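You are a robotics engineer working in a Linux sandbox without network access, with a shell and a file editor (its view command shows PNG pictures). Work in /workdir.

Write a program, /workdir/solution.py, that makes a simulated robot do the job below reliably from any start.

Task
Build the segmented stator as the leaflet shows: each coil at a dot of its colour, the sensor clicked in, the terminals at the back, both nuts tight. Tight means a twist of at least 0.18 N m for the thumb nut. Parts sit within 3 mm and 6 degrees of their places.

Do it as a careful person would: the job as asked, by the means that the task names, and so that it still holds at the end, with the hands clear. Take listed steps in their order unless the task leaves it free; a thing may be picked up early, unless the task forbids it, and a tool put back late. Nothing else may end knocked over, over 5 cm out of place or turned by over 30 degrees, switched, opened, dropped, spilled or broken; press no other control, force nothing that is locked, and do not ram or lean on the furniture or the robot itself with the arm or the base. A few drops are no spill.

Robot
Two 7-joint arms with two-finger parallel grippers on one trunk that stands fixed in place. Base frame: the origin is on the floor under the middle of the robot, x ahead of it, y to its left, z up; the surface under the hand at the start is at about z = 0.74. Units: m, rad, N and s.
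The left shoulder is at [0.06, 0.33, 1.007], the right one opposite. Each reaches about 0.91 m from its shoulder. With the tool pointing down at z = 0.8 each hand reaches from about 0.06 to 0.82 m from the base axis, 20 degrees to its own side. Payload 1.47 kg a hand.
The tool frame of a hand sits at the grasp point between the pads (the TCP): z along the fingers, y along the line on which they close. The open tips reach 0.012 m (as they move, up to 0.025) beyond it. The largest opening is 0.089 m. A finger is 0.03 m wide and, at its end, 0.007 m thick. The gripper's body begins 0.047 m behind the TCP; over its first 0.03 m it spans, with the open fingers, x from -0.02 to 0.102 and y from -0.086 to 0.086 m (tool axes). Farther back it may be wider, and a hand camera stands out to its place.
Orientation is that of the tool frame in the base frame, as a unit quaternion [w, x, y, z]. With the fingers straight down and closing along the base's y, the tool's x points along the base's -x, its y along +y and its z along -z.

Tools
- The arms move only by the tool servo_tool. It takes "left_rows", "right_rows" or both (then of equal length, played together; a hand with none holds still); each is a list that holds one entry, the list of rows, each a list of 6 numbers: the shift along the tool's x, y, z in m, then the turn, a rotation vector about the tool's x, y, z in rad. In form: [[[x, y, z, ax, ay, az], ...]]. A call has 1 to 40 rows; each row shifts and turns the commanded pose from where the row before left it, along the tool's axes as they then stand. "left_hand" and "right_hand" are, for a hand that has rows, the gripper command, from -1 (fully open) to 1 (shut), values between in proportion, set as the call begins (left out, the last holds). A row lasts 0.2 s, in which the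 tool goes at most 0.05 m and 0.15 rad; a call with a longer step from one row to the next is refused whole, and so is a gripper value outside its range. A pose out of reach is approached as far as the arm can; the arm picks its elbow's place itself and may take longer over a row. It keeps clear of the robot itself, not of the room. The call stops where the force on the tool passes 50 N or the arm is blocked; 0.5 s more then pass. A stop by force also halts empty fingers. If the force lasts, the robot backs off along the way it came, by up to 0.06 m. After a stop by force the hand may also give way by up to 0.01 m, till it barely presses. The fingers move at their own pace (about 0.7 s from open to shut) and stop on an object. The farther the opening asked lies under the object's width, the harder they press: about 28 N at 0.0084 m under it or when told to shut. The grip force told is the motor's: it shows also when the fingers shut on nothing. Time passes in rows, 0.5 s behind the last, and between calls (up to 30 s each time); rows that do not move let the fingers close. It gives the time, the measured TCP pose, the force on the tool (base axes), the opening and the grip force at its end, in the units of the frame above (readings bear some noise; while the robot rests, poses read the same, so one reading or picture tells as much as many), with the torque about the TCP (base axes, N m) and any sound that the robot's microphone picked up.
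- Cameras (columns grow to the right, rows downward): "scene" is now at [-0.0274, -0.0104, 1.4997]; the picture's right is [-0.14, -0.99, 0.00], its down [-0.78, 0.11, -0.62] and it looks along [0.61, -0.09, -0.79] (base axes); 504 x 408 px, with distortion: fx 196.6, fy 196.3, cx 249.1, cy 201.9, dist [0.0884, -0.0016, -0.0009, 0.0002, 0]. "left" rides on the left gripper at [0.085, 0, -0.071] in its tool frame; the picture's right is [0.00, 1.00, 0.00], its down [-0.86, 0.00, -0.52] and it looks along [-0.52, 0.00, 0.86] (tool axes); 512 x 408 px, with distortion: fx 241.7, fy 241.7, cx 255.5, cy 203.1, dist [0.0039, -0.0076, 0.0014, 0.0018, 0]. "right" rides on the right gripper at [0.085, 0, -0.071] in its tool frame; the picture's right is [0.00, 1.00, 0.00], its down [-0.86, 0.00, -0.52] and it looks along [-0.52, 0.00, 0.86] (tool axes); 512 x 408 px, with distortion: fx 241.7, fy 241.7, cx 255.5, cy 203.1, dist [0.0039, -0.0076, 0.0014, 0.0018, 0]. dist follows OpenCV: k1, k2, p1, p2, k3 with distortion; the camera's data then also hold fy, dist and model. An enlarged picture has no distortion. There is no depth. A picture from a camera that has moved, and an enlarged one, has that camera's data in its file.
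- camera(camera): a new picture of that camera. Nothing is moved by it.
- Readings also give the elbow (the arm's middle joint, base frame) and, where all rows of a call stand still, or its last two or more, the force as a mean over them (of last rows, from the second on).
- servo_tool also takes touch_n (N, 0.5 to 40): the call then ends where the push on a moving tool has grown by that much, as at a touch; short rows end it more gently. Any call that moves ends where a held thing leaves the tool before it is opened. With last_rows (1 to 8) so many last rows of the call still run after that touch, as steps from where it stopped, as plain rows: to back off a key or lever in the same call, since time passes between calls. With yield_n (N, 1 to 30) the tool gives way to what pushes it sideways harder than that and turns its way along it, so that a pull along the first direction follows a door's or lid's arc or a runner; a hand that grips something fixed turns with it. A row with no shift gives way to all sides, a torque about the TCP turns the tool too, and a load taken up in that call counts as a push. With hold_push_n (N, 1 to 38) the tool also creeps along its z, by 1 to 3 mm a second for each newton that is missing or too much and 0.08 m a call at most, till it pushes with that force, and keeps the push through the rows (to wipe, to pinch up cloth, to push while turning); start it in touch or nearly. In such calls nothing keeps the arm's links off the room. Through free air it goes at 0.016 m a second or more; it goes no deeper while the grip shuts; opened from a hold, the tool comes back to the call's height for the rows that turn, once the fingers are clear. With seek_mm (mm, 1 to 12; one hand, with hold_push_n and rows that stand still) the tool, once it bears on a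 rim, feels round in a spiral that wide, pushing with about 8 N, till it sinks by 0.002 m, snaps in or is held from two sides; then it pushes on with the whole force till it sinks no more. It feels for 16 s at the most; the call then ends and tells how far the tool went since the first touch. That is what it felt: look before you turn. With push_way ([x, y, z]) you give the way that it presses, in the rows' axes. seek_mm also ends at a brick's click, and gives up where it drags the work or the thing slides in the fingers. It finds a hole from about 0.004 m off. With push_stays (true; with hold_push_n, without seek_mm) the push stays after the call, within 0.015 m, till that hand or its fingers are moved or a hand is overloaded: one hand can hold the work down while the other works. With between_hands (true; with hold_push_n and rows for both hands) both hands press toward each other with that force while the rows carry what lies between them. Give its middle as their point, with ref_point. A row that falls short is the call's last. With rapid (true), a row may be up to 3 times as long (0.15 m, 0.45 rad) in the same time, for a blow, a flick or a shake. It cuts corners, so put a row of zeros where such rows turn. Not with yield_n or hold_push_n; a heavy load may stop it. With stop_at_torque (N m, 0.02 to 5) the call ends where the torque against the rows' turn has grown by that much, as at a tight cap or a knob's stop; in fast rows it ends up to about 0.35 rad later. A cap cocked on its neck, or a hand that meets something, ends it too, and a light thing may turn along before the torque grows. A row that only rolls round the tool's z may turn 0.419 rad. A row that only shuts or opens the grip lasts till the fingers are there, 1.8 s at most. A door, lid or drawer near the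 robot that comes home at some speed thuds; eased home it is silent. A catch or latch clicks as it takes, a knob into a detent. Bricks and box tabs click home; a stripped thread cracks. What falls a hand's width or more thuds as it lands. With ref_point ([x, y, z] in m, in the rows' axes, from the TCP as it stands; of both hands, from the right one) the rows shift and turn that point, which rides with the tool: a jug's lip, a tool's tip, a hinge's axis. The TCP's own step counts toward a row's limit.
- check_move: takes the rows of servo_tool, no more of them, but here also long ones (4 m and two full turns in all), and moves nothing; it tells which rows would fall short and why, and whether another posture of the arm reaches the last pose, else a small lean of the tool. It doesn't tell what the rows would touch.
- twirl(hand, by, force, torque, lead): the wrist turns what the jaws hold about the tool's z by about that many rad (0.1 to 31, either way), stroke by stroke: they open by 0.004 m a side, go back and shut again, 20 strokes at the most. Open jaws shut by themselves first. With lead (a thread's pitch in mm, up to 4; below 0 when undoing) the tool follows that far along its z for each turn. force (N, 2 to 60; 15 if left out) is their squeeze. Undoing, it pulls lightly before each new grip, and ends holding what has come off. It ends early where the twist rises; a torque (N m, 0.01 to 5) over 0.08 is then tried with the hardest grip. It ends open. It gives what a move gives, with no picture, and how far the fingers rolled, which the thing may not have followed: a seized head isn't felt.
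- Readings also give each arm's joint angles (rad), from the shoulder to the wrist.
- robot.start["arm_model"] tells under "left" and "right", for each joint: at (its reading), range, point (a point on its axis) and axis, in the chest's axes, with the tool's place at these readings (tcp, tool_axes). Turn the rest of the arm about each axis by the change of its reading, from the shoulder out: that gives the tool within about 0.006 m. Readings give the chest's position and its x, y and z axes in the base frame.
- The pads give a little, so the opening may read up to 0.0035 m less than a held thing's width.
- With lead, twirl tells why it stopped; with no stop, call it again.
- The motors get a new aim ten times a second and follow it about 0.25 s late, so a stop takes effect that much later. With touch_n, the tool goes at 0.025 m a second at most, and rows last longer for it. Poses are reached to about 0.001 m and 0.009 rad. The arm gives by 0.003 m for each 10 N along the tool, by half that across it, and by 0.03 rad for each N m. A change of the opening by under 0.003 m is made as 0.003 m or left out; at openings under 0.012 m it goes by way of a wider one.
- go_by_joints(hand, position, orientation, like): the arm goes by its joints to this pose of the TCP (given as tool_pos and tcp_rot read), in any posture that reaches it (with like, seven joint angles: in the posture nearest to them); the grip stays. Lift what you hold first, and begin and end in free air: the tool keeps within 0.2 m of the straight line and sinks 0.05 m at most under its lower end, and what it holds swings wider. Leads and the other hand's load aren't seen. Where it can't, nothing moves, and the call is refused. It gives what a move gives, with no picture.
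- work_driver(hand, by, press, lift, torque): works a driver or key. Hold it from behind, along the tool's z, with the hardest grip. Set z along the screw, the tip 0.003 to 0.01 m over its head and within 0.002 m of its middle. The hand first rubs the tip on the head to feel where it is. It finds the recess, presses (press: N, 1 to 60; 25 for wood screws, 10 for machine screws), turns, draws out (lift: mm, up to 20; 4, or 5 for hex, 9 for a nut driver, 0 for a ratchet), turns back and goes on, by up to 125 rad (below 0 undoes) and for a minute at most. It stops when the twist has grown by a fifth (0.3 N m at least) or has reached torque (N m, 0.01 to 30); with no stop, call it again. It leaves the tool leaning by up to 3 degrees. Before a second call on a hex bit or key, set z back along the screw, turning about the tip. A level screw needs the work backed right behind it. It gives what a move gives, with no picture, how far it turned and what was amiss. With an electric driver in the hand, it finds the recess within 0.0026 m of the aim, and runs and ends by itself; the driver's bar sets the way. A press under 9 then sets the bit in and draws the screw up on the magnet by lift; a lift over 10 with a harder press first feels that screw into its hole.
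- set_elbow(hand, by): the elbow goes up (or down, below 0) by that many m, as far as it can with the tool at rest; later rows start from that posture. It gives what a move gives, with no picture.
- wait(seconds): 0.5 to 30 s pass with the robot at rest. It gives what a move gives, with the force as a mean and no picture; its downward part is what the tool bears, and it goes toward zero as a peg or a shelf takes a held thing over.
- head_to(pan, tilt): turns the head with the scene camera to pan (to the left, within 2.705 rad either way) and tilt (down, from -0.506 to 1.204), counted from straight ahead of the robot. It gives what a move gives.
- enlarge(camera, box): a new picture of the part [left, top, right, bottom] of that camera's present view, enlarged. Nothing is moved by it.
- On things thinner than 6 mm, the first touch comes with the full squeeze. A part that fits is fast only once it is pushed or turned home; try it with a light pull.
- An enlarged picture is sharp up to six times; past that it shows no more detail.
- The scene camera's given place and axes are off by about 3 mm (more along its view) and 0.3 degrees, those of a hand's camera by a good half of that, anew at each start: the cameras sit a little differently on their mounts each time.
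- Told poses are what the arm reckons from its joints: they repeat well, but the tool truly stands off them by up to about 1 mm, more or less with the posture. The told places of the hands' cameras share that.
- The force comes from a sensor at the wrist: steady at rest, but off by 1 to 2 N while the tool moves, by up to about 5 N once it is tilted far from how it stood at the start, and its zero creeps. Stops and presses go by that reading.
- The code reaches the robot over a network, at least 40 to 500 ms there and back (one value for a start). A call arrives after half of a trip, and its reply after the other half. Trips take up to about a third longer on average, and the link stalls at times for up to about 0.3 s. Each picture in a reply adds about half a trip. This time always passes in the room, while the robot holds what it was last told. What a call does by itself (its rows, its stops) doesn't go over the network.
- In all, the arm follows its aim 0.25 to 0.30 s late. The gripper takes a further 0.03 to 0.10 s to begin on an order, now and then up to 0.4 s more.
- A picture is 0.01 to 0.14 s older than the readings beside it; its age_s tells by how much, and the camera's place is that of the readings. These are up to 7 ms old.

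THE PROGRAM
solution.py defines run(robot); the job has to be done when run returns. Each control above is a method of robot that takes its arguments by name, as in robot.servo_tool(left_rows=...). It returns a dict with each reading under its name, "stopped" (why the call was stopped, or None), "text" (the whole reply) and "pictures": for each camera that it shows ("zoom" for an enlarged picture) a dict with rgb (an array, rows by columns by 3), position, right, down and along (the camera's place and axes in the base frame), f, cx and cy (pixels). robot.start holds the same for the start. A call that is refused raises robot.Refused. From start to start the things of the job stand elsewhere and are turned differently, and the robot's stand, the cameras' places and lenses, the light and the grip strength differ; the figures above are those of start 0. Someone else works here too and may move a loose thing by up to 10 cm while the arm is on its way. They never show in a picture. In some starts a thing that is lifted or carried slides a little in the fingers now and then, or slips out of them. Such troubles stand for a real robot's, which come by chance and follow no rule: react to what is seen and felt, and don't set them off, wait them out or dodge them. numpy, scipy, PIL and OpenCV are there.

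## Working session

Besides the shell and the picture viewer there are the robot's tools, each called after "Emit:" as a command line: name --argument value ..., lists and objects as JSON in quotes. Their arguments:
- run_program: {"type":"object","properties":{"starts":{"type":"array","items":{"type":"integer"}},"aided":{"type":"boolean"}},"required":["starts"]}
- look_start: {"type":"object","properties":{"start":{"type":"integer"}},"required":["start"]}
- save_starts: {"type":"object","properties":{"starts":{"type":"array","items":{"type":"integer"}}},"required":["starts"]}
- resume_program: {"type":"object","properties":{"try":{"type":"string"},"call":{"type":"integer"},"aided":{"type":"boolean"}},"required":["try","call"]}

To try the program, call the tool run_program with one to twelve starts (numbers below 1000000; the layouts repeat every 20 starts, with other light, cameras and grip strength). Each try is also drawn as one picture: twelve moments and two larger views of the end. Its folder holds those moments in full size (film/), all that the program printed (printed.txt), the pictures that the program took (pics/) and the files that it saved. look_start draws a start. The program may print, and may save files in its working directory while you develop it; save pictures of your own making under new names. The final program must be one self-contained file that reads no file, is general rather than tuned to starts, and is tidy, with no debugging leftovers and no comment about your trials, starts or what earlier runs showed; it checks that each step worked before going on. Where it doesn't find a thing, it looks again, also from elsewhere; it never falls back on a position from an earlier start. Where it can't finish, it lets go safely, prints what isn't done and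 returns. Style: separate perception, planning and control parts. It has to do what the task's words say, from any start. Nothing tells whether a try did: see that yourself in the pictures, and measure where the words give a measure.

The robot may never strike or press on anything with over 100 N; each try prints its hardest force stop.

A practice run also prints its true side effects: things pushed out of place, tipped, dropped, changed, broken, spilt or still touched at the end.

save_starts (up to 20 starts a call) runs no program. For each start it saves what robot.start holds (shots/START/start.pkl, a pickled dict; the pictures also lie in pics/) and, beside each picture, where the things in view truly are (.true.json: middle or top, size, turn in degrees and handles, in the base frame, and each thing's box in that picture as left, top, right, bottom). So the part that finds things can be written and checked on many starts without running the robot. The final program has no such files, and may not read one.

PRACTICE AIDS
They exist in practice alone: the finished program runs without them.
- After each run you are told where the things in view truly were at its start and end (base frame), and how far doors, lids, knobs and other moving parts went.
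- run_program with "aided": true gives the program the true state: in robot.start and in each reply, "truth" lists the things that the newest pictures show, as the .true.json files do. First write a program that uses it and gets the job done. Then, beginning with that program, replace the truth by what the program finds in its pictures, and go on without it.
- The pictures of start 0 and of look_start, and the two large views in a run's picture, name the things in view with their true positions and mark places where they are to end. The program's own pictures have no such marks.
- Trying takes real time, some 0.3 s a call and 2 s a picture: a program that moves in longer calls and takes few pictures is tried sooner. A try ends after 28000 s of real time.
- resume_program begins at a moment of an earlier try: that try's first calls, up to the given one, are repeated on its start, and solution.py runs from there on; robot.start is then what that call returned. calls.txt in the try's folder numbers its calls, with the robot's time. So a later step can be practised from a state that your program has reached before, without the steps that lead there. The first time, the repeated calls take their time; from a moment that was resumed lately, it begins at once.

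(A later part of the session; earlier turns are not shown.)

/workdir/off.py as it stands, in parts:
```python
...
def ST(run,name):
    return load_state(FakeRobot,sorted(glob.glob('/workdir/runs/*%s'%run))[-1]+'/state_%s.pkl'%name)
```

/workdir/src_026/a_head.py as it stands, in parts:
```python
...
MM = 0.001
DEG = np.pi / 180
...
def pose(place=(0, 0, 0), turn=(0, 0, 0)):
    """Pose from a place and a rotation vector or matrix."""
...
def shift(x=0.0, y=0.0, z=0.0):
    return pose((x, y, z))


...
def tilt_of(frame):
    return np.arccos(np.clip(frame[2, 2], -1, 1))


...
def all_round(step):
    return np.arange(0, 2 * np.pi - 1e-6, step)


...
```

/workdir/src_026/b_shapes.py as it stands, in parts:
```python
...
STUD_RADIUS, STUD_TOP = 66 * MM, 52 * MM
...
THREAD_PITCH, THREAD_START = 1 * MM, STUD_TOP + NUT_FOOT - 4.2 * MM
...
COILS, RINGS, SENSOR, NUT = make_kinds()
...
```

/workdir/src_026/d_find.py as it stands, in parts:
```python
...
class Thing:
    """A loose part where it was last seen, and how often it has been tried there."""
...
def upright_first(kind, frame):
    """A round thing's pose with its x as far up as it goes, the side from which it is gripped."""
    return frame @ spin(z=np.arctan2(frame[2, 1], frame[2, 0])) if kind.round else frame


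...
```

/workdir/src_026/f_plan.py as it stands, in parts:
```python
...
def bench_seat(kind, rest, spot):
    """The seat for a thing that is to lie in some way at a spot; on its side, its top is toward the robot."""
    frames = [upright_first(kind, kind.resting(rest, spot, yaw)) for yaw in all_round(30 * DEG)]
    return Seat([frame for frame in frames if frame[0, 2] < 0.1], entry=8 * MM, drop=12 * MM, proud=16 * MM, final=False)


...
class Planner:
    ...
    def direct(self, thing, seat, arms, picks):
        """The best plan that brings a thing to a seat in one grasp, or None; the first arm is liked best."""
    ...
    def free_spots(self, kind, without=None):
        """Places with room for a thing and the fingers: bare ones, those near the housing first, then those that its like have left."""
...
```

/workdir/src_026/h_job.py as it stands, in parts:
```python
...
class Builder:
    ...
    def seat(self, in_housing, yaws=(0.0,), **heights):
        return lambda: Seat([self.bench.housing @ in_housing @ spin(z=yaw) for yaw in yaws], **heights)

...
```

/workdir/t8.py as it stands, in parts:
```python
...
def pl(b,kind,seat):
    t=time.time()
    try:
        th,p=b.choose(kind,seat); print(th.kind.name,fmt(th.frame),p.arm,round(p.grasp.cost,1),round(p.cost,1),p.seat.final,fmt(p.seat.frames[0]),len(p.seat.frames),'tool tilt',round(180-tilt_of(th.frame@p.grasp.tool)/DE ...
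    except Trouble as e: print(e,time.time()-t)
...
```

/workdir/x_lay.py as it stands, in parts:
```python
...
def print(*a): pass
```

```bash
cd /workdir && cat src/d_find.py
```

```text
def contrast(views, shape, paint, frame, shifts=np.zeros((1, 3))):
    """Of a pose's shifts, the one whose outline lies best on the views' edges, with its score from 0 to 1."""
    scores = np.zeros(len(shifts))
    for view in views:
        _, pixels, across = outline(view, shape, frame, paint not in PAINTS)
        if len(pixels) < 12:
            continue
        thin = slice(None, None, 1 + len(pixels) // 200)
        offsets = view.project(frame[:3, 3] + shifts) - view.project(frame[:3, 3])
        middles, image = pixels[thin] + offsets[:, None], view.field(paint)
        reach = max(1.0, 0.8 * MM / view.pixel_size(frame[:3, 3]))
        drop = sample(image, middles - reach * across[thin]) - sample(image, middles + reach * across[thin])
        drop = drop if paint in PAINTS else norm(drop, axis=-1)
        scores += np.tanh(drop / 25).mean(axis=1) / len(views)
    return scores.max(), shift(*shifts[scores.argmax()]) @ frame


def overlap(views, shape, paint, frame, shifts=np.zeros((1, 3))):
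    """Of a pose's shifts, the one whose skin covers most of the views' paint and least else, with that area as its score."""
    scores = np.zeros(len(shifts))
    for view in views:
        eye = carry(inv(frame), view.eye)
        places, normals = shape.skin[:, :3], shape.skin[:, 3:]
        slants = np.sum(unit(eye - places) * normals, axis=1)
        seen = np.flatnonzero(slants > 0.1)
        seen = seen[~hidden_by(shape.solids, eye, places[seen] + 0.1 * MM * normals[seen])]
        offsets = view.project(frame[:3, 3] + shifts) - view.project(frame[:3, 3])
        scores += sample(view.mask(paint), view.project(carry(frame, places[seen])) + offsets[:, None]) @ slants[seen]
    return max(scores.max(), 0.0), shift(*shifts[scores.argmax()]) @ frame


def best_fit(views, kind, frames, shifts, slack, tries=3, measure=contrast):
    """The best fit that grows from any of several guesses."""
    ranked = sorted((measure(views, kind.shape, kind.paint, frame, shifts) for frame in frames), key=lambda guess: -guess[0])
    fits = [refine(views, kind.shape, kind.paint, frame, slack, 2 * MM) for _, frame in ranked[:tries]]
    return max(fits, key=lambda fit: fit.support * measure(views, kind.shape, kind.paint, fit.frame)[0])


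def commonest_paint(colours, paints, least=0.5):
    shares = {paint: painted(colours[None], paint).mean() for paint in paints}
    paint = max(shares, key=shares.get)
    return paint if shares[paint] > least else None


def dot_places(housing):
    return carry(housing, circle(DOT_RADIUS, 0, 12))


def find_housing(view, near, half=0.39, step=1.5 * MM):
    """The housing by its ring of twelve dots, its yaw known up to a twelfth of a turn; or None."""
    plan = view.map(level(near[:3, 3]), half, step)
    chroma = plan.rgb.max(axis=2) - plan.rgb.min(axis=2)
    spots = cv2.morphologyEx(chroma, cv2.MORPH_TOPHAT, np.ones((int(11 * MM / step),) * 2, np.uint8))
    spots = cv2.GaussianBlur(np.clip(spots / 40 - 0.3, 0, 1), (0, 0), 1.5 * MM / step)
    found = []
    for yaw in np.arange(-15, 15, 1.5) * DEG:
        points = carry(spin(z=yaw - 7.5 * DEG), circle(DOT_RADIUS, 0, 24))
        score = plan.filtered(spots, points, np.resize([-2.0, 2.0], 24))
        found += [(height, level(place, yaw)) for place, height in plan.peaks(score, 0.35, 0.05)[:1]]
    return max(found, key=lambda each: each[0])[1] if found else None


def face_back(views, housings):
    """The turn by whole slots that puts the sensor's socket at the front of the housing's frame."""
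    def socket_score(view, frame):
        hole, boss = (view.colours(carry(frame, circle(radius, 0, 12, SOCKET))).mean(axis=1) for radius in (0.7 * MM, 5.5 * MM))
        return np.percentile(boss, 20) - hole.mean()
    turns = [spin(z=slots * 30 * DEG) for slots in range(-2, 3)]
    return max(turns, key=lambda turn: sum(socket_score(view, frame @ turn) for view, frame in zip(views, housings)))


def table_gains(view, housing):
    """The gains that give the bench round the housing its known colour."""
    points = carry(housing, lathe(*[(radius, -RIM_HEIGHT) for radius in np.arange(0.125, 0.17, 0.005)], count=90))
    colours = sample(view.raw, view.project(points[view.shows(points)]))
    logs = np.log(colours + 5)
    tints = logs - 0.8 * logs.mean(axis=1, keepdims=True)
    alike = norm(tints[:, None] - tints[None], axis=-1) < 0.04
    warm = tints[:, 0] - tints[:, 2] > np.percentile(tints[:, 0] - tints[:, 2], 35)
    return TABLE_COLOUR / np.median(colours[alike[(alike.sum(axis=1) * warm).argmax()]], axis=0)


def read_dots(views, housings):
    """The colour of each slot's dot."""
    colours = [view.colours(dot_places(frame)[:, None] + circle(MM, 0, 6)) for view, frame in zip(views, housings)]
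    dots = [commonest_paint(each, COILS, 0.25) for each in np.concatenate(colours, axis=1)]
    if any(dots.count(paint) != kind.count for paint, kind in COILS.items()):
        raise Trouble(f"the dots read as {dots}")
    return dots


def dot_pixels(view, housing, paints):
    """The slots whose dots a view shows whole, and the pixels of their middles."""
    found = {}
    for slot, (centre, paint) in enumerate(zip(dot_places(housing), paints)):
        border = centre + circle(DOT_SIZE, 0, 20)
        if not view.shows(border).all():
            continue
        pixels, middle, size = view.project(border), view.project(centre), view.pixel_size(centre)
        across, offset = unit(pixels - middle), np.zeros(2)
        for reach in (2.5 * MM, 1.5 * MM, MM):
            gap, sharpness = find_edges(view, paint, pixels + offset, across, max(2.5, reach / size))
            terms, sharp = np.c_[across, np.ones(len(gap))], sharpness > 15
            change = np.linalg.lstsq(terms[sharp], gap[sharp], rcond=None)[0]
            offset += change[:2]
        if sharp.mean() > 0.9 and np.std(gap - terms @ change) * size < 0.25 * MM and abs(change[2]) * size < 0.6 * MM:
            found[slot] = middle + offset
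    return found


def fit_housing(sightings, housing, slack, camera_slack=None):
    """Fits the housing's place and yaw, and with a slack for it the camera's mounting, to views of the dots.

    Gives the housing's pose, the camera's correction and the misfit that is left, in m.
    """
    def unpack(numbers):
        frame = level(housing[:3, 3] + numbers[:3], yaw_of(housing) + numbers[3])
        return frame, pose(numbers[4:7], numbers[7:]) if camera_slack is not None else np.eye(4)

    def misfits(numbers):
        frame, correction = unpack(numbers)
        places = dot_places(frame)
        return np.concatenate([(view.project(places[slot], view.camera @ correction) - pixel) * view.pixel_size(places[slot])
                               for view, pixels in sightings for slot, pixel in pixels.items()])

    slacks = np.r_[slack, camera_slack if camera_slack is not None else []]

    def residuals(numbers):
        gaps = misfits(numbers) / (0.25 * MM)
        return np.r_[gaps / (1 + (gaps / 3) ** 2) ** 0.25, numbers / slacks]

    numbers = least_squares(residuals, np.zeros(len(slacks)), x_scale=np.minimum(slacks, 0.01)).x
    return *unpack(numbers), np.sqrt(np.mean(misfits(numbers) ** 2))


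@dataclass(eq=False)
class Thing:
    """A loose part where it was last seen, and how often it has been tried there."""
    kind: Kind
    frame: np.ndarray
    support: float
    tries: int = 0

    @property
    def points(self):
        return carry(self.frame, self.kind.shape.points)


def upright_first(kind, frame):
    """A round thing's pose with its x as far up as it goes, the side from which it is gripped."""
    return frame @ spin(z=np.arctan2(frame[2, 1], frame[2, 0])) if kind.round else frame


def turn_ring(views, kind, frame):
    """Turns a ring in its own plane until its ears lie on those in the views."""
    turns = [frame @ spin(z=yaw) for yaw in np.arange(0, 180, 3) * DEG]
    ears = Shape()
    ears.edges = kind.shape.edges[norm(kind.shape.edges[:, :2], axis=1) > RING_OUTER + MM]
    return max(turns, key=lambda turned: contrast(views, ears, kind.paint, turned)[0])


def paint_share(views, points, paint):
    """The share of some points that the views show in a paint."""
    shown = np.concatenate([painted(view.colours(points[None]), paint)[0][view.shows(points)] for view in views])
    return shown.mean() if len(shown) > 8 else 0.3


def terminal_seen(views, kind, frame):
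    """How much of a ring's paint the views show where its terminal belongs, from 0 to 1."""
    sleeve = lathe((4.5 * MM, 0), (3 * MM, 5 * MM), centre=STUD_RADIUS * heading(TERMINALS[kind.paint]), count=10)
    return paint_share(views, carry(frame, sleeve), kind.paint)


def sighted(views, kind, fit):
    """The thing that a fit shows. The sensor's pin and a ring's terminal tell which way round they lie."""
    frame = fit.frame
    if kind is SENSOR and abs(frame[2, 2]) < 0.7:
        frame = max(frame, frame @ spin(x=np.pi), key=lambda each: contrast(views, PIN, "colour", each)[0])
    if kind.paint in TERMINALS and kind.hollow:
        frame = max(frame, frame @ spin(z=np.pi), key=lambda each: terminal_seen(views, kind, each))
    return Thing(kind, upright_first(kind, frame), fit.support)


def ring_guesses(view, paint, plane, half=0.39, step=1.5 * MM):
    """Where a ring may lie in a plane, by its two circles and the paint between them: scores and poses."""
    plan = view.map(plane, half, step)
    band = circle((RING_OUTER + RING_INNER) / 2)
    seen = np.maximum(plan.filtered(1.0, band), 0.7)
    filled = plan.filtered(painted(plan.rgb, paint), band) / seen
    if filled.max() < 0.5:
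        return []
    along_x, along_y = cv2.Sobel(plan.rgb, -1, 0, 1) / 8, cv2.Sobel(plan.rgb, -1, 1, 0) / 8
    doubled = np.sum((along_x + 1j * along_y) ** 2, axis=2)
    doubled /= np.abs(doubled) + 12
    parts = [cv2.GaussianBlur(np.float32(part), (0, 0), 1.2) for part in (doubled.real, doubled.imag)]
    scores = []
    for radius in (RING_OUTER, RING_INNER):
        points = circle(radius, 0, 180)
        twice = 2 * np.arctan2(points[:, 1], points[:, 0])
        scores.append(plan.filtered(parts[0], points, np.cos(twice)) + plan.filtered(parts[1], points, np.sin(twice)))
    score = np.minimum(*scores) / seen * filled * (filled > 0.5)
    return [(height, pose(place, plane[:3, :3])) for place, height in plan.peaks(score, 0.17, 0.06)]


def fit_ring_to(views, kind, guess):
    """The ring that grows from a guess of its plane and middle."""
    slack = [0.01, 0.01, 0.01, 0.15, 0.15, 0.15]
    for reach in (7 * MM, 4 * MM):
        guess = refine(views, HOOP, kind.paint, guess, slack, reach).frame
    return sighted(views, kind, refine(views, kind.shape, kind.paint, turn_ring(views, kind, guess), slack, 2 * MM))


def find_flat_rings(view, kind, table_z):
    guesses = ring_guesses(view, kind.paint, view.ahead(table_z + 14 * MM))
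    return [fit_ring_to([view], kind, guess) for _, guess in guesses[:3]]


def find_leaning_ring(views, kind, centre, half, widest):
    """The likeliest ring round a point of the bench that leans by up to an angle, or None."""
    guesses = []
    for turn in tilts(10 * DEG, widest):
        slope = np.sin(tilt_of(turn))
        facing = sorted(views, key=lambda view: -unit(view.eye - centre) @ turn[:3, 2])[:2]
        offsets = np.arange(0.012 - 0.7 * half * slope, 0.11 + 0.7 * half * slope, 0.02)
        for view, offset in itertools.product(facing, offsets):
            guesses += [(score, guess) for score, guess in ring_guesses(view, kind.paint, level(centre) @ turn @ shift(z=offset), half, 2.5 * MM)
                        if -0.015 < guess[2, 3] - centre[2] - RING_OUTER * slope < 0.11]
    chosen = []
    for _, guess in sorted(guesses, key=lambda each: -each[0]):
        if len(chosen) < 12 and all(norm(guess[:3, 2] - other[:3, 2]) > 0.2 or norm((guess - other)[:3, 3]) > 0.012 for other in chosen):
            chosen.append(guess)
    return max((fit_ring_to(views, kind, guess) for guess in chosen), key=lambda thing: thing.support, default=None)


def find_small(view, kind, floor_z, rests, known):
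    """Coils, nuts or the sensor by their paint, leaving out what belongs to things that are known."""
    plan = view.map(view.ahead(floor_z + carry(kind.resting(rests[0], (0, 0, 0), 0), kind.heart)[2]))
    density = cv2.GaussianBlur(np.float32(painted(plan.rgb, kind.paint) & plan.seen), (0, 0), 4.5 * MM / plan.step)
    span = np.arange(-8, 8.1, 1.0) * MM
    taken = [view.project(points) for points in known]
    things = []
    for place, _ in plan.peaks(density, 0.25, 0.02)[:24]:
        pixel, size = view.project(place), view.pixel_size(place)
        if any(norm(pixels - pixel, axis=1).min() * size < 4 * MM for pixels in taken):
            continue
        guesses = []
        for rest in rests:
            endless = kind.round and abs(rest[2, 2]) > 0.99
            for yaw in [0.0] if endless else all_round(15 * DEG):
                frame = kind.resting(rest, (0, 0, floor_z), yaw)
                heart = carry(frame, kind.heart)
                guesses.append(shift(*(view.on_level(pixel, heart[2]) - heart)) @ frame)
        fit = best_fit([view], kind, guesses, lattice(span, span, [0]), [5 * MM, 5 * MM, 2 * MM, 0.04, 0.04, 0.2])
        things.append(sighted([view], kind, fit))
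        if fit.support > 0.6:
            taken.append(view.project(things[-1].points))
    return things


def paint_spots(views, paint, centre, half, known):
    """Places over a point of the bench where the views agree on a paint that is not that of the known points; the densest first."""
    step, layers, places = 2 * MM, [], []
    for z in np.arange(0, 0.11, step):
        plans = [view.map(level(centre + z * UP), half, step) for view in views]
        votes, voters = sum(painted(plan.rgb, paint) & plan.seen for plan in plans), sum(plan.seen for plan in plans)
        layers.append((votes > 1) * 0.3 ** (voters - votes))
        places.append(plans[0].places)
    agreed, places = np.array(layers), np.array(places)
    cells = places[agreed > 0]
    fresh = sum((KDTree(view.project(known)).query(view.project(cells))[0] * view.pixel_size(cells) > 4 * MM)
                & painted(view.colours(cells[:, None]), paint)[:, 0] for view in views) if len(cells) else 0
    agreed[agreed > 0] *= fresh > 1
    density = ndimage.gaussian_filter(agreed, 5 * MM / step, mode="constant")
    summits = (density > 0.05) & (density == ndimage.maximum_filter(density, 9))
    return places[summits][np.argsort(-density[summits])]


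def find_fallen_small(views, kind, spots):
    """A coil, a nut or the sensor that has its heart at one of the first spots of its paint, however it lies."""
    guesses = []
    for spot in spots[:2]:
        if kind.round:
            turns = tilts(20 * DEG, np.pi)
        else:
            ways = [spot - other for other in spots[:8] if 34 * MM < norm(spot - other) < 56 * MM]
            turns = [turn @ spin(z=roll) for turn in [*map(pointing, ways), *tilts(25 * DEG, 50 * DEG)] for roll in all_round(20 * DEG)]
        guesses += [shift(*(spot - carry(turn, kind.heart))) @ turn for turn in turns]
    span = np.arange(-8, 8.1, 2) * MM
    slack = [5 * MM] * 3 + [0.2] * 3
    frame = best_fit(views, kind, guesses, lattice(span, span, span * 1.25 - 3 * MM), slack, 12, overlap).frame
    return sighted(views, kind, best_fit(views, kind, [frame, frame @ spin(x=np.pi)], np.zeros((1, 3)), slack, 2, overlap))


def locate(views, thing):
    """A thing's exact pose from close views, starting from where it was seen."""
    kind, frame = thing.kind, thing.frame
    span = np.arange(-5, 5.1, 0.7) * MM
    shifts = lattice(span, span, [0])
    if kind.hollow:
        return refine(views, kind.shape, kind.paint, frame, [0.01, 0.01, 0.01, 0.15, 0.15, 0.15], 5 * MM)
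    turns = [frame[:3, :3]]
    fit = best_fit(views, kind, [frame], shifts, [5 * MM, 5 * MM, 2 * MM, 0.1, 0.1, 0.2])
    if fit.support > 0.75 and not kind.round:
        return fit
    if kind.round:
        turns += [(spin(z=yaw) @ rest)[:3, :3] for rest in kind.rests for yaw in all_round(30 * DEG)[:1 if abs(rest[2, 2]) > 0.99 else None]]
    pixel = views[-1].project(frame[:3, 3])
    guesses = [pose(views[-1].on_level(pixel, frame[2, 3] + rise), turn) for turn in turns for rise in (0, 4 * MM, -4 * MM, 8 * MM)]
    return max(fit, best_fit(views, kind, guesses, shifts, [5 * MM] * 3 + [0.2] * 3, 5), key=lambda each: each.support)


def locate_held(view, kind, expected):
    """A held thing's pose; it may have slid along the pads or turned between them."""
    fit = refine([view], kind.shape, kind.paint, expected, [1.5 * MM] * 3 + [0.02] * 3, 2 * MM)
    if fit.support > 0.7:
        return fit
    pads, slack = view.tool @ shift(z=20 * MM), [4 * MM] * 3 + [0.1] * 3
    slid = [shift(*view.tool[:3, 2] * slide) @ expected for slide in (0, 3 * MM, 6 * MM)]
    turned = [pads @ spin(y=angle) @ inv(pads) @ guess for angle in np.arange(-30, 31, 3) * DEG for guess in slid]
    shifts = np.arange(-10, 10.1, 0.7)[:, None] * MM * view.tool[:3, 0]
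    others = [refine([view], kind.shape, kind.paint, guess, slack, 2 * MM) for guess in slid[1:]]
    other = max(*others, best_fit([view], kind, turned, shifts, slack), key=lambda each: each.support)
    return other if other.support > fit.support + 0.12 else fit


def locate_on_stud(view, expected):
    """A nut's pose on its stud, where only its height is in doubt."""
    slack = [0.4 * MM, 0.4 * MM, 3 * MM] + [0.001] * 3
    return max((refine([view], NUT.shape, NUT.paint, raised(expected, rise), slack) for rise in (0, 2.5 * MM, -2.5 * MM)),
               key=lambda fit: fit.support)


def find_post(views, table_z, near):
    """The sensor's holder, a grey post with a dark hole, if it stands near a place."""
    scores = []
    for view in views:
        plan = view.map(level((*near[:2], table_z + POST_HEIGHT)), 0.06, 0.5 * MM)
        grey = np.log(plan.rgb.min(axis=2) + 10)
        sectors = [plan.filtered(grey, circle(5 * MM, 0, 5, (0, 0), angle, angle + np.pi / 3)) for angle in all_round(np.pi / 3)]
        dark = np.log(plan.rgb.max(axis=2) + 10)
        scores.append(cv2.dilate(np.min(sectors, axis=0) - plan.filtered(dark, circle(MM, 0, 8)), np.ones((5, 5))))
    summits = plan.peaks(cv2.GaussianBlur(np.min(scores, axis=0), (0, 0), 2), 0.4, 0.02)
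    return level(summits[0][0]) if summits else None


class Bench:
    """What is known of the bench: the housing, the parts in it, the loose things, free places and grasps that missed."""

    def __init__(self):
        self.housing = None
        self.dots = []
        self.seated = []
        self.things = []
        self.vacated = []
        self.misses = []
        self.post = None
        self.cells = lattice(np.arange(0.1, 0.95, 0.005), np.arange(-0.9, 0.7, 0.005), [0]).reshape(170, 320, 3)
        self.bare = np.zeros(self.cells.shape[:2], bool)

    @property
    def table_z(self):
        return ROUGH_TABLE_Z if self.housing is None else self.housing[2, 3] - RIM_HEIGHT

    def parts(self, without=None):
        """The kind and pose of each part, in the housing or loose."""
        seated = [(kind, self.housing @ frame) for kind, frame in self.seated]
        return seated + [(thing.kind, thing.frame) for thing in self.things if thing is not without]

    def obstacles(self, without=None):
        shapes = [(HOUSING, self.housing)] + [(kind.shape, frame) for kind, frame in self.parts(without)]
        shapes += [] if self.post is None else [(POST, self.post)]
        return np.vstack([carry(frame, shape.points) for shape, frame in shapes])

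    def screens(self, near, without=None):
        """The solids round a place that may hide a thing there."""
        solids = [(planes, self.housing) for planes in HOUSING.solids]
        solids += [(kind.shape.hull, frame) for kind, frame in self.parts(without) if not kind.hollow]
        return [planes @ inv(frame) for planes, frame in solids if norm(frame[:2, 3] - near[:2]) < 0.15]

    def painted_points(self, paint):
        """The points of all that is known to have a paint, or one that may be taken for it."""
        alike = ("yellow", "brass") if paint in ("yellow", "brass") else (paint,)
        return np.vstack([dot_places(self.housing)] + [carry(frame, kind.shape.points) for kind, frame in self.parts() if kind.paint in alike])

    def loose(self, kind):
        return [thing for thing in self.things if thing.kind is kind]

    def missing(self, kind):
        return kind.count - sum(each is kind for each, _ in self.parts())

    def settled(self, kind, frame):
        """A pose as seen, but not sunk into the bench."""
        return raised(frame, max(0.0, self.table_z - kind.shape.lowest(frame)))

    def forget(self, thing):
        self.things = [each for each in self.things if each is not thing]

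    def take(self, thing):
        """Notes that a thing has left its place, which is one to put things down at if it lay well there."""
        self.forget(thing)
        if tilt_of(thing.frame) < 12 * DEG and thing.points[:, 2].min() < self.table_z + 0.02 and apart(thing.frame, self.housing) > 0.14:
            self.vacated.append(thing)

    def add(self, thing, least=0.55):
        """Keeps a sighting if it is good, in place of a poorer one of the same thing or of one too many."""
        seated = [self.housing @ frame for kind, frame in self.seated if kind is thing.kind]
        if thing.support < least or any(norm((frame - thing.frame)[:3, 3]) < 0.012 for frame in seated):
            return
        rivals = [each for each in self.loose(thing.kind) if norm((each.frame - thing.frame)[:3, 3]) < 0.015]
        if not rivals and self.missing(thing.kind) <= 0:
            rivals = self.loose(thing.kind)
            if not rivals:
                return
        if rivals:
            weakest = min(rivals, key=lambda each: each.support)
            if weakest.support >= thing.support:
                return
            self.forget(weakest)
        self.things.append(replace(thing, frame=self.settled(thing.kind, thing.frame)))

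    def search(self, view):
        """Adds the things that a view from above shows lying in a usual way."""
        for kind in RINGS.values():
            for thing in find_flat_rings(view, kind, self.table_z):
                if apart(thing.frame, self.housing) > 0.02:
                    self.add(thing)
        for kind in (*COILS.values(), SENSOR, NUT):
            built = carry(self.housing, HOUSING.points[norm(HOUSING.points[:, :2], axis=1) < 0.062])
            known = [built] + [thing.points for thing in self.things if thing.kind is not kind]
            for thing in find_small(view, kind, self.table_z + 3 * MM, kind.rests if kind.round else kind.rests[:1], known):
                self.add(thing)

    def check(self, views, centre, half):
        """Forgets the things round a point that the views no longer show in their places, and gives their kinds."""
        gone = []
        for thing in [thing for thing in self.things if norm(thing.frame[:2, 3] - centre[:2]) < half]:
            fits = [refine([view], thing.kind.shape, thing.kind.paint, thing.frame, [MM] * 3 + [0.02] * 3, 2 * MM)
                    for view in views if view.shows(thing.points).mean() > 0.8]
            log("check", thing.kind.name, thing.frame, np.array([fit.support for fit in fits]))
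            if len(fits) > 1 and max(fit.support for fit in fits) < 0.6:
                self.forget(thing)
                gone.append(thing.kind)
        return gone

    def note_bare(self, view):
        places = (self.cells + self.table_z * UP).reshape(-1, 3)
        seen = view.shows(places, 4 * MM) & (norm(places[:, :2] - view.eye[:2], axis=1) < 0.35)
        shades = np.log((view.colours(places[seen]) + 5) / (TABLE_COLOUR + 5))
        self.bare.reshape(-1)[seen] = (np.ptp(shades, axis=1) < 0.12) & (np.abs(shades.mean(axis=1)) < 0.4)
```

```bash
cd /workdir && cat off.py t8.py t11.py t12.py ed.py build.sh vv.py; ls runs/026_start305 | grep -v '^v[0-9]' | head -60; ls runs/026_start305/film
```

```text
from dev import *
class FakeRobot:
    start=pickle.load(open('/workdir/shots/0/start.pkl','rb'))
    class Refused(Exception): pass
def ST(run,name):
    return load_state(FakeRobot,sorted(glob.glob('/workdir/runs/*%s'%run))[-1]+'/state_%s.pkl'%name)
from off import *
def pl(b,kind,seat):
    t=time.time()
    try:
        th,p=b.choose(kind,seat); print(th.kind.name,fmt(th.frame),p.arm,round(p.grasp.cost,1),round(p.cost,1),p.seat.final,fmt(p.seat.frames[0]),len(p.seat.frames),'tool tilt',round(180-tilt_of(th.frame@p.grasp.tool)/DEG),round(time.time()-t,1),'s')
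    except Trouble as e: print(e,time.time()-t)
def coil_seat(b,slot): return b.seat(spin(z=SLOT_ANGLES[slot]) @ shift(COIL_RADIUS, 0, SLOT_FLOOR + COIL_HALF), entry=2 * COIL_HALF, drop=11 * MM)()
if __name__=='__main__':
    b=ST('021_start100','yellow_coil_in_slot_1'); pl(b,COILS['yellow'],coil_seat(b,0))
    b=ST('021_start110','yellow_coil_in_slot_12'); be=b.bench; k=COILS['yellow']
    be.loose(k)[0].frame=pose((0.5318,0.059,0.7559),Rotation.from_matrix([[-0.0272,0.585,0.8106],[-0.048,0.8092,-0.5856],[-0.9985,-0.0549,0.0061]]).as_matrix())
    pl(b,k,coil_seat(b,11))
    b=ST('021_start117','red_ring'); be=b.bench; k=RINGS['red']
    vs=[RV('021_start117',i) for i in (73,74,75,76)]
    t=time.time(); x=find_leaning_ring(vs,k,np.array([0.57,-0.12,be.table_z]),0.17,80*DEG); print(show(x),time.time()-t)
    be.take(be.loose(k)[0]); be.things.append(x)
    top=RING_TOPS['red']; pl(b,k,b.seat(shift(z=top), [0.], entry=STUD_TOP - top + 5*MM, drop=3 * MM)())
    sheet([draw(v,[(x.kind.shape,x.frame)],2.0,crop=330) for v in vs],4)
from t8 import *
def dbg(run,st,near,ri):
    b=ST(run,st); P=b.planner; th=min(b.bench.things,key=lambda t:norm(t.frame[:2,3]*1000-near)); kind=th.kind
    print(run,st,fmt(th.frame),'housing',fmt(b.bench.housing),'low',(th.points[:,2].min()-b.bench.table_z)*1000)
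    t=time.time(); picks=P.picks(th); spots=P.free_spots(kind,th); print(len(picks),'picks',time.time()-t,[(s*1000).round().tolist() for s in spots])
    for r in ri:
        seat=bench_seat(kind,kind.rests[r],spots[0])
        for g,o,c in picks[:]:
            if not any((f@g.tool)[2,2]<-0.5 for f in seat.frames): continue
            tool=th.frame@g.tool; held=Held(kind,inv(g.tool),g.width); out=[]
            for a in ('left','right'):
                K=P.kinematics[a]; j=K.solve(tool); j2=K.solve(P.cruising(a,tool,o))
                out.append((None if j is None else round(K.leeway(j),2),None if j2 is None else round(K.leeway(j2),2),len(list(P.placings(a,held,seat,th)))))
            print(r,round(c,1),round(g.width*1000),'way',tool[:3,2].round(2),'x',tool[:3,0].round(2),[tuple(float(x) if x is not None else None for x in o) for o in out])
    return b,th
if __name__=='__main__':
    dbg('022_start110','t373',(435,-44),(1,2))
    dbg('022_start117','t493',(464,-30),(0,))
from dev import *
import re
def call(run,c):
    T=open(glob.glob('/workdir/runs/%s/texts.txt'%run)[0]).read()
    return re.search(r'== c%d .*?(?=\n== c|\Z)'%c,T,re.S).group(0)
def tool_at(run,c,arm):
    t=call(run,c); g=lambda k: np.array(json.loads(re.search(arm+'_'+k+r': (.*)',t).group(1)))
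    return pose(g('tool_pos'),Rotation.from_quat(np.roll(g('tcp_rot'),-1)).as_matrix()),float(g('width')),g('wrist_force'),g('ft_torque'),t
if __name__=='__main__':
  for run,c in (('024_start102',205),('024_start102',464),('024_start102',482),('024_start111',176),('024_start111',184),('024_start111',192)):
    f,w,F,T,t=tool_at(run,c,'left'); cs=hand_shape(round(w,4)).corners; p=carry(f,cs); i=np.argsort(p[:,2])
    print(run,c,t.splitlines()[0][:100]); print('  ',[l for l in t.splitlines() if 'stop' in l.lower()])
    print('  tcp',(f[:3,3]*1000).round(1),'z',f[:3,2].round(2),'x',f[:3,0].round(2),'F',F,'T',T)
    print('  low',[((cs[j]*1000).round().tolist(),round((p[j,2]-0.74)*1000,1)) for j in i[:3]],'cam',round((p[-8:,2].min()-0.74)*1000,1),'up in tool',f[2,:3].round(3))
A,B,C,D,E,F,G,H=['/workdir/src/'+n+'.py' for n in 'a_head b_shapes c_view d_find e_kin f_plan g_ctrl h_job'.split()]
def sub(path, old, new):
    s=open(path).read()
    assert s.count(old)==1, (s.count(old), path, old)
    open(path,'w').write(s.replace(old,new))
def block(path,start,end,new):
    s=open(path).read(); assert s.count(start)==1,(s.count(start),start)
    i=s.index(start); j=s.index(end,i+1) if end else len(s); open(path,'w').write(s[:i]+new+s[j:])
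#!/bin/bash
# ./build.sh [extra.py]  -> dev build ; ./build.sh final -> clean build
cd /workdir
if [ "$1" = final ]; then cat src/*.py | grep -vE '^\s*(for .*: )?log\(' > solution.py; else cat src/*.py devtail.py $1 > solution.py; fi
python -c "
import time;t=time.time();exec(open('/workdir/solution.py').read());print('ok',round(time.time()-t,1),'s',len(open('/workdir/solution.py').readlines()),'lines')"
from dev import *
run=sys.argv[1]; cols=int(sys.argv[2]); sc=float(sys.argv[3])
sheet([draw(RV(run,int(i)),(),sc,text=i) for i in sys.argv[4:]],cols)
calls.txt
film
film.png
log.txt
pics
printed.txt
solution.py
state_black_ring.pkl
state_blue_coil_in_slot_2.pkl
state_blue_coil_in_slot_3.pkl
state_blue_coil_in_slot_8.pkl
state_blue_coil_in_slot_9.pkl
state_blue_ring.pkl
state_grey_ring.pkl
state_left_thumb_nut.pkl
state_red_coil_in_slot_10.pkl
state_red_coil_in_slot_11.pkl
state_red_coil_in_slot_4.pkl
state_red_coil_in_slot_5.pkl
state_red_ring.pkl
state_right_thumb_nut.pkl
state_sensor.pkl
state_t368.pkl
state_t378.pkl
state_t456.pkl
state_t494.pkl
state_t511.pkl
state_t532.pkl
state_t549.pkl
state_yellow_coil_in_slot_1.pkl
state_yellow_coil_in_slot_12.pkl
state_yellow_coil_in_slot_6.pkl
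state_yellow_coil_in_slot_7.pkl
state_yellow_ring.pkl
texts.txt
00_0s.png
01_39s.png
02_83s.png
03_138s.png
04_199s.png
05_281s.png
06_388s.png
07_533s.png
08_733s.png
09_869s.png
10_1049s.png
11_1209s.png
```

```bash
cd /workdir && cat > t13.py <<'EOF'
from t8 import *
def nut_seat(b,side=-1): return b.seat(shift(0,side*STUD_RADIUS,THREAD_START), all_round(30*DEG), entry=5*MM, drop=0)()
def dbgn(run,st,frame):
    b=ST(run,st); P=b.planner; be=b.bench
    print('housing',fmt(be.housing),[ (t.kind.name,fmt(t.frame)) for t in be.things])
    th=Thing(NUT,frame,0.9); th.frame=upright_first(NUT,th.frame); be.things=[t for t in be.things if t.kind is not NUT]+[th]
    picks=P.picks(th); print(len(picks),'picks')
    spots=P.free_spots(NUT,th); print([(s*1000).round().tolist() for s in spots])
    import collections
    print(collections.Counter((round(g.cost,1),round(180-tilt_of(th.frame@g.tool)/DEG)) for g,o,c in picks))
    for ri,rest in enumerate(NUT.rests):
        for sp in spots[:3]:
            p=P.direct(th,bench_seat(NUT,rest,sp),['left','right'],picks)
            print(ri,(sp*1000).round(),p and (p.arm,round(p.grasp.cost,1),round(p.cost,1)))
    pl(b,NUT,nut_seat(b))
    return b,th
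if __name__=='__main__':
    dbgn('026_start305','t494',pose((0.3341,0.013,0.745),(np.pi,0,0)))
    dbgn('026_start310','t599',pose((0.403,-0.2978,0.745),(np.pi,0,0)))
EOF
python t13.py; grep -n "c47[4-9]\|c48\|c49[0-4]" runs/026_start305/log.txt | cut -c1-220
```

```text
housing <[544.4, -60.5, 787.3] y0.2 t0.0> []
16 picks
[[445.0, -85.0, 739.0], [330.0, -60.0, 739.0], [430.0, -180.0, 739.0], [325.0, -130.0, 739.0], [455.0, 65.0, 739.0], [345.0, -193.0, 739.0], [402.0, -49.0, 750.0]]
Counter({(10.0, 0): 12, (9, 55): 4})
0 [445. -85. 739.] None
0 [330. -60. 739.] None
0 [ 430. -180.  739.] None
1 [445. -85. 739.] None
1 [330. -60. 739.] None
1 [ 430. -180.  739.] None
2 [445. -85. 739.] None
2 [330. -60. 739.] None
2 [ 430. -180.  739.] None
3 [445. -85. 739.] ('left', 9, np.float64(9.0))
3 [330. -60. 739.] ('left', 9, np.float64(9.0))
3 [ 430. -180.  739.] ('left', 9, np.float64(9.0))
no hand has room to take the thumb nut 39.77757930755615
housing <[646.1, -159.9, 788.0] y-0.1 t0.0> []
36 picks
[[545.0, -160.0, 740.0], [425.0, -160.0, 740.0], [545.0, -280.0, 740.0], [430.0, -90.0, 740.0], [505.0, -40.0, 740.0], [422.0, -262.0, 740.0], [555.0, -38.0, 740.0]]
Counter({(10.0, 0): 24, (9, 55): 12})
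0 [ 545. -160.  740.] None
0 [ 425. -160.  740.] None
0 [ 545. -280.  740.] None
1 [ 545. -160.  740.] None
1 [ 425. -160.  740.] None
1 [ 545. -280.  740.] None
2 [ 545. -160.  740.] None
2 [ 425. -160.  740.] None
2 [ 545. -280.  740.] None
3 [ 545. -160.  740.] ('left', 9, np.float64(9.0))
3 [ 425. -160.  740.] ('left', 9, np.float64(9.0))
3 [ 545. -280.  740.] ('left', 9, np.float64(9.0))
no hand has room to take the thumb nut 37.492000341415405
171:[791 c474 v99] found thumb nut <[334.1, 13.0, 744.3] y56.1 t178.8> 0.90 [0.3351, 0.0133, 0.7473]
172:[827 c479 v101] seen thumb nut <[344.7, -193.1, 749.5] y101.0 t0.5> 1.00 [-0.06, 0.51, -2.54]
173:[827 c479 v101] post None
174:[864 c483 v101] grip thumb nut right 0.00 0.00 left 1.12 width 25.60 [1.2, -0.5, 1.0] [0.39, -0.07, 0.06, 2.8, 0.04, 0.41, 1.01]
175:[870 c487 v102] held 1.00 [-0.39, -0.07, 0.25] [-0.0, -0.62, 0.0] 25.60 [0.49, 0.47, 0.14, 1.65, -0.08, 1.02, 1.18]
176:[873 c489 v102] put [0.0, 0.0] height 0.00 left 0.61 [0.6, -0.5, 0.7] [-0.32, 0.86]
177:[935 c490 v102] twirl 20 <[544.7, 6.1, 865.6] y180.0 t179.7> None fingers rolled: 17.453 strokes: 7
178:[935 c491 v103] nut 56.13 1.00
179:[996 c492 v103] twirl 17.78 <[544.9, 5.5, 862.6] y31.9 t179.2> None fingers rolled: 16.057 strokes: 6
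180:[996 c493 v104] nut 53.60 1.00
181:[996 c493 v104] STATE right_thumb_nut
182:[997 c494 v104] TROUBLE no hand has room to take the thumb nut
```

```bash
cd /workdir && python vv.py 026_start305 4 0.8 96 97 98 99 && cp my/a.png my/b.png && python vv.py 026_start310 4 0.8 125 126 127 128
```

```text
(no output)
```

View /workdir/my/b.png

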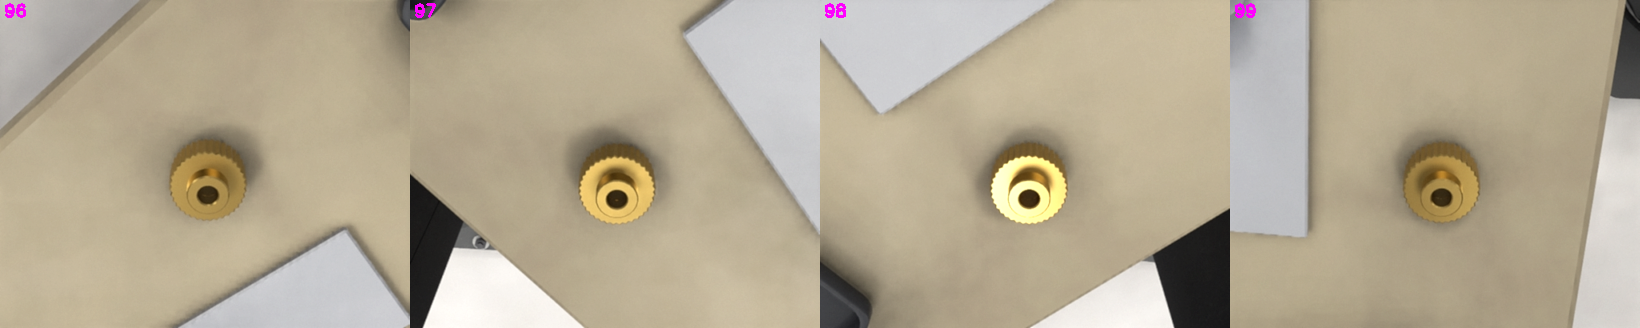

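View /workdir/my/a.png

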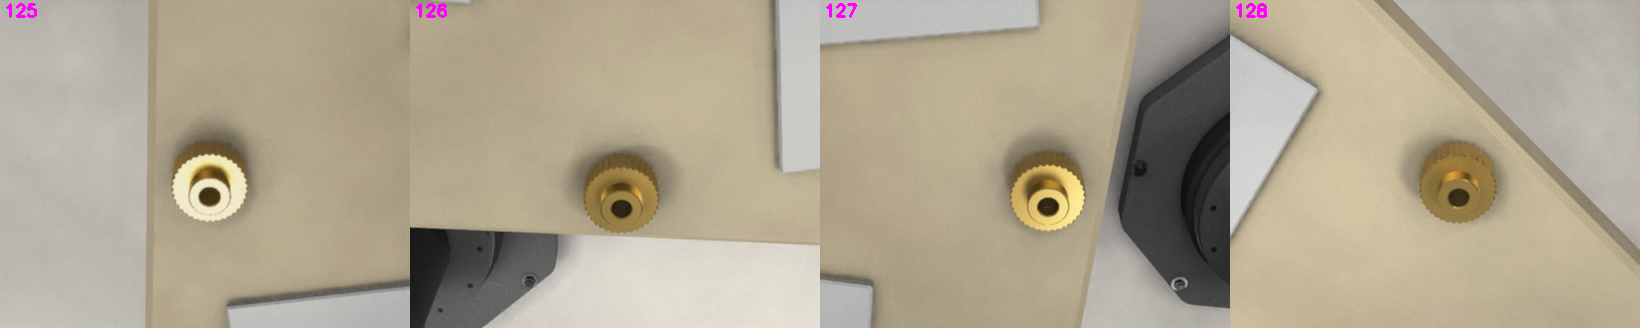

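```bash
cd /workdir && for r in runs/026_* runs/025_*; do echo "== $r"; grep -E "grip|left the fingers| found " $r/log.txt | grep -B1 -A1 "left the fingers" | cut -c1-110 | grep -v '^--'; done; cat devtail.py | head -80; cat x_lay.py
```

```text
== runs/026_start300
== runs/026_start303
== runs/026_start304
[185 c92 v30] grip red coil left 0.00 1.25 left -0.20 width 24.10 [0.0, 0.2, 0.2] [0.15, -0.07, 0.05, 2.63, 0.
[186 c93 v30] TROUBLE the red coil has left the fingers
[220 c111 v38] found red coil <[416.6, 260.6, 769.9] y9.6 t0.1> 0.8422 [0.4227, 0.2624, 0.7942]
== runs/026_start305
[649 c377 v73] grip yellow ring right 0.8000 0.8535 left -0.28 width 20.80 [1.0, 0.1, 0.9] [0.06, 0.59, 0.01, 
[651 c378 v73] TROUBLE the yellow ring has left the fingers
[666 c388 v77] found yellow ring <[626.5, -265.6, 754.1] y-172.7 t8.1> 0.92
[766 c454 v91] grip thumb nut right 0.00 0.00 left 0.05 width 25.60 [0.8, -0.2, 0.8] [0.9, 0.33, 0.04, 2.25, -
[768 c456 v91] TROUBLE the thumb nut has left the fingers
[791 c474 v99] found thumb nut <[334.1, 13.0, 744.3] y56.1 t178.8> 0.90 [0.3351, 0.0133, 0.7473]
== runs/026_start307
[137 c66 v24] grip red coil left 0.60 0.60 left -0.69 width 24.00 [0.9, -0.4, 0.5] [0.59, -0.31, -0.04, 2.87, 
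[139 c68 v24] TROUBLE the red coil has left the fingers
[172 c86 v32] found red coil <[298.7, 172.1, 770.4] y14.4 t0.1> 0.8174 [0.3055, 0.1748, 0.792]
[257 c116 v37] grip red coil left 0.00 1.25 left -0.30 width 24.00 [1.1, -0.4, 0.0] [0.32, -0.42, 0.09, 2.96, 
[258 c117 v37] TROUBLE the red coil has left the fingers
[292 c135 v45] found red coil <[296.9, 222.6, 770.3] y13.7 t0.1> 0.8340 [0.3026, 0.2262, 0.792]
[906 c455 v95] grip yellow ring right 0.00 0.12 left 0.03 width 20.30 [0.0, 0.6, -0.1] [0.33, 0.31, 0.02, 2.25
[908 c456 v95] TROUBLE the yellow ring has left the fingers
[924 c466 v99] found yellow ring <[529.3, -141.4, 758.2] y171.9 t0.9> 0.8730
[1005 c511 v109] grip grey ring right 0.00 0.00 left 0.35 width 20.30 [0.0, 0.7, -0.4] [0.88, 1.12, -0.02, 0.8
[1010 c513 v109] TROUBLE the grey ring has left the fingers
[1025 c522 v113] found grey ring <[525.5, 15.8, 751.6] y176.8 t8.9> 0.35
== runs/026_start310
[655 c377 v70] grip red ring right 0.00 0.12 left -0.68 width 20.00 [0.4, -0.2, 0.4] [-0.58, 0.54, -0.02, 1.84
[656 c378 v70] TROUBLE the red ring has left the fingers
[671 c388 v74] found red ring <[523.4, -617.0, 758.3] y101.1 t0.3> 0.92
[786 c450 v88] grip blue ring right 7.00 7.96 left -0.00 width 19.20 [0.5, 0.1, 0.4] [-0.24, 0.93, -0.1, 1.28,
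[789 c452 v88] TROUBLE the blue ring has left the fingers
[804 c462 v92] found blue ring <[716.1, -611.6, 754.6] y129.7 t10.8> 0.94
[1131 c580 v120] grip thumb nut right 0.00 0.00 left -0.18 width 26.00 [0.3, -0.1, 0.4] [0.18, 0.08, 0.0, 2.62
[1132 c581 v120] TROUBLE the thumb nut has left the fingers
[1159 c599 v128] found thumb nut <[403.0, -297.8, 745.0] y18.4 t177.8> 0.8180 [0.4058, -0.3001, 0.746]
== runs/026_start312
== runs/026_start314
[405 c209 v45] grip yellow coil right 0.00 1.25 left 0.04 width 24.00 [-0.1, 0.0, 0.4] [1.0, 0.51, 0.03, 1.81,
[406 c210 v45] TROUBLE the yellow coil has left the fingers
[436 c228 v53] found yellow coil <[351.9, 157.2, 770.9] y-9.1 t0.1> 0.8232 [0.3591, 0.1562, 0.7929]
[1093 c516 v102] grip thumb nut left 0.00 0.00 left -0.03 width 25.30 [-0.4, -0.4, 0.7] [1.19, 0.92, 0.1, 1.24
[1095 c517 v102] TROUBLE the thumb nut has left the fingers
[1131 c536 v110] found thumb nut <[269.0, -315.1, 753.8] y125.0 t44.5> 0.96 [0.2701, -0.3133, 0.753]
== runs/025_start201
[597 c349 v67] grip red ring right 0.00 0.12 left 0.07 width 19.90 [0.0, -0.7, 0.3] [-0.66, -0.08, 0.02, 2.78,
[606 c351 v67] TROUBLE the red ring has left the fingers
[618 c360 v71] found red ring <[447.9, -243.9, 757.2] y-76.7 t9.1> 0.93
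[718 c424 v85] grip grey ring right 0.00 0.00 left -0.28 width 19.90 [0.1, -0.7, -0.2] [0.84, 0.7, -0.02, 1.61
[722 c426 v85] TROUBLE the grey ring has left the fingers
[737 c435 v89] found grey ring <[518.6, 2.4, 758.9] y162.4 t0.9> 0.8455
== runs/025_start206
[323 c189 v42] grip yellow coil right 0.00 1.25 left 0.46 width 24.10 [0.4, -0.4, 1.1] [0.88, 0.59, 0.05, 1.69
[324 c190 v42] TROUBLE the yellow coil has left the fingers
[351 c208 v50] found yellow coil <[417.6, 141.9, 769.7] y-3.6 t0.2> 0.8171 [0.4228, 0.1412, 0.7924]
[512 c297 v64] grip blue coil right 0.00 1.25 left -0.20 width 24.10 [-0.3, 0.1, 0.8] [0.81, 0.7, 0.06, 1.5, -
[514 c298 v64] TROUBLE the blue coil has left the fingers
[539 c316 v72] found blue coil <[473.6, 139.3, 770.0] y-8.3 t0.1> 0.8216 [0.4818, 0.1372, 0.7904]
[766 c448 v95] grip blue ring right 0.00 1.02 left 0.52 width 20.40 [0.1, 0.3, 0.4] [-0.55, 0.95, 0.07, 1.18, 
[768 c449 v95] TROUBLE the blue ring has left the fingers
[782 c459 v99] found blue ring <[611.7, -627.3, 753.0] y-169.4 t6.6> 0.93
== runs/025_start208
== runs/025_start212


# ---- DEV ONLY
ALL_KINDS = [*RINGS.values(), *COILS.values(), SENSOR, NUT]
import pickle as _pickle, os as _os, time as _time
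_LOG=open('log.txt','a') if '/runs/' in _os.getcwd() else None
_STATE={'clock':0,'views':0,'calls':0}
def _fmt(x):
    if isinstance(x,np.ndarray) and x.shape==(4,4): return '<%s y%.1f t%.1f>'%((x[:3,3]*1000).round(1).tolist(),yaw_of(x)/DEG,tilt_of(x)/DEG)
    if isinstance(x,np.ndarray): return str(x.astype(float).round(4 if x.size==3 and np.abs(x).max()<1 and x[-1]>0.7 else 2).tolist())
    if isinstance(x,(float,np.floating)): return '%.4f'%x if 0.7<x<0.9 else '%.2f'%x
    return str(x)
def log(*a):
    if a[0]=='TROUBLE' and _LOG: save_state(_STATE['b'],'t%d'%_STATE['calls'],False)
    if a[0]=='STEP':
        _STATE['b']=a[2]
        if _LOG: save_state(a[2],a[1].replace(' ','_'))
        return
    line='[%.0f c%d v%d] '%(_STATE['clock'],_STATE['calls'],_STATE['views']-1)+' '.join(_fmt(x) for x in a)
    if _LOG: _LOG.write(line+'\n'); _LOG.flush()
    else: print(line)
_call=Link.call
def _logged_call(self,control,**kw):
    try: r=_call(self,control,**kw)
    finally: _STATE['calls']+=1
    _STATE['clock']=r.get('clock',_STATE['clock'])
    if control=='enlarge': _STATE['pic']=r['pictures']['zoom']
    if _LOG:
        with open('texts.txt','a') as f: f.write('== c%d %s %s\n%s\n'%(_STATE['calls'],control,{k:(v if 'rows' not in k else len(v[0])) for k,v in kw.items()},r['text']))
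    return r
Link.call=_logged_call
_look=Arm.look
def _logged_look(self,*a,**kw):
    v=_look(self,*a,**kw)
    if _LOG:
        h=self.held
        _pickle.dump(dict(pic=_STATE['pic'],mount=self.mount,width=self.width,correction=self.correction,gains=self.gains,arm=self.name,housing=self.housing,held=h and (h.kind.name,h.in_tool,h.width)),open('v%d.pkl'%_STATE['views'],'wb'))
    _STATE['views']+=1
    return v
Arm.look=_logged_look
def save_state(b,name,say=True):
    be=b.bench
    _pickle.dump(dict(calls=_STATE['calls'],arm=b.arm.name,arms={n:dict(correction=a.correction,gains=a.gains,housing=a.housing,aim=a.aim,mount=a.mount,lens={k:v for k,v in a.lens.items()},kin=dict(a.kinematics.__dict__,solved={})) for n,a in b.arms.items()},
        housing=be.housing,dots=be.dots,seated=[(k.name,f) for k,f in be.seated],things=[(t.kind.name,t.frame,t.support) for t in be.things],vacated=[(t.kind.name,t.frame,t.support) for t in be.vacated],post=be.post,misses=be.misses,nuts=b.nuts,bare=be.bare),open('state_%s.pkl'%name,'wb'))
    if say: log('STATE',name)
def load_state(robot,path):
    d=_pickle.load(open(path,'rb')); K={k.name:k for k in ALL_KINDS}
    b=Builder.__new__(Builder); b.link=Link(robot); b.arms={}
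    for n,x in d['arms'].items():
        a=Arm.__new__(Arm); a.link=b.link; a.name=n; a.held=None; k=Kinematics.__new__(Kinematics); k.solved={}; k.barred=[]; k.__dict__.update(x.pop('kin')); k.other_shoulder=k.shoulder*(1,-1,1); a.kinematics=k; a.__dict__.update(x); b.arms[n]=a
    be=b.bench=Bench(); be.housing=d['housing']; be.dots=d['dots']; be.seated=[(K[n],f) for n,f in d['seated']]; be.things=[Thing(K[n],be.settled(K[n],f),s) for n,f,s in d["things"]]; be.post=d['post']; be.misses=d.get('misses',[]); be.vacated=[Thing(K[n],f,s) for n,f,s in d.get('vacated',[])]; be.bare=d['bare']
    b.planner=Planner(be,{n:a.kinematics for n,a in b.arms.items()}); b.arm=b.arms[d['arm']]; b.lost_at=None; b.nuts=d.get('nuts',{}); _STATE['calls']=d['calls']
    return b
def topple(b,kind,way):
    seatf=None
    th=min(b.bench.loose(kind),key=lambda t:apart(t.frame,b.bench.housing))
    plan=b.planner.first_plan(th,b.planner.spare_seats(kind,kind.rests[:1]),b.arm_names(),b.planner.picks(th,fitting=True))
    b.use(plan.arm); b.inspect(th,plan); b.grip(th,plan); b.lay_down(plan.seat)
    th=b.bench.things[-1]; arm=b.arm; b.rise()
    d=carry(level((0,0,0),yaw_of(th.frame)),way)
    tips=th.frame[:3,3]+18*MM*UP
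    tool=next(b.planner.downright(arm.name,tips-0.036*d,arm.aim,0))
    b.go_to(b.cruising(tool,0),0); arm.go(tool); arm.go(shift(*(0.05*d))@tool,step=0.006); b.rise()
    log('DROP toppled',way,th.frame); b.lose(th)
def run(robot):
    b=Builder(robot); failed=[]
    b.prepare()
    ways=[Y,X,-Y,-X,X,Y]
    for (n,f),way in zip(b.steps(),ways):
        log('STEP',n,b)
        kind=COILS[n.split()[0]]
        try:
            topple(b,kind,way); f()
        except Trouble as t:
            log('FAILED',t); failed.append(n)
            if len(failed)>1: break
    b.stand_back(); _print('failed:',failed)
_print=print
def print(*a): pass
```

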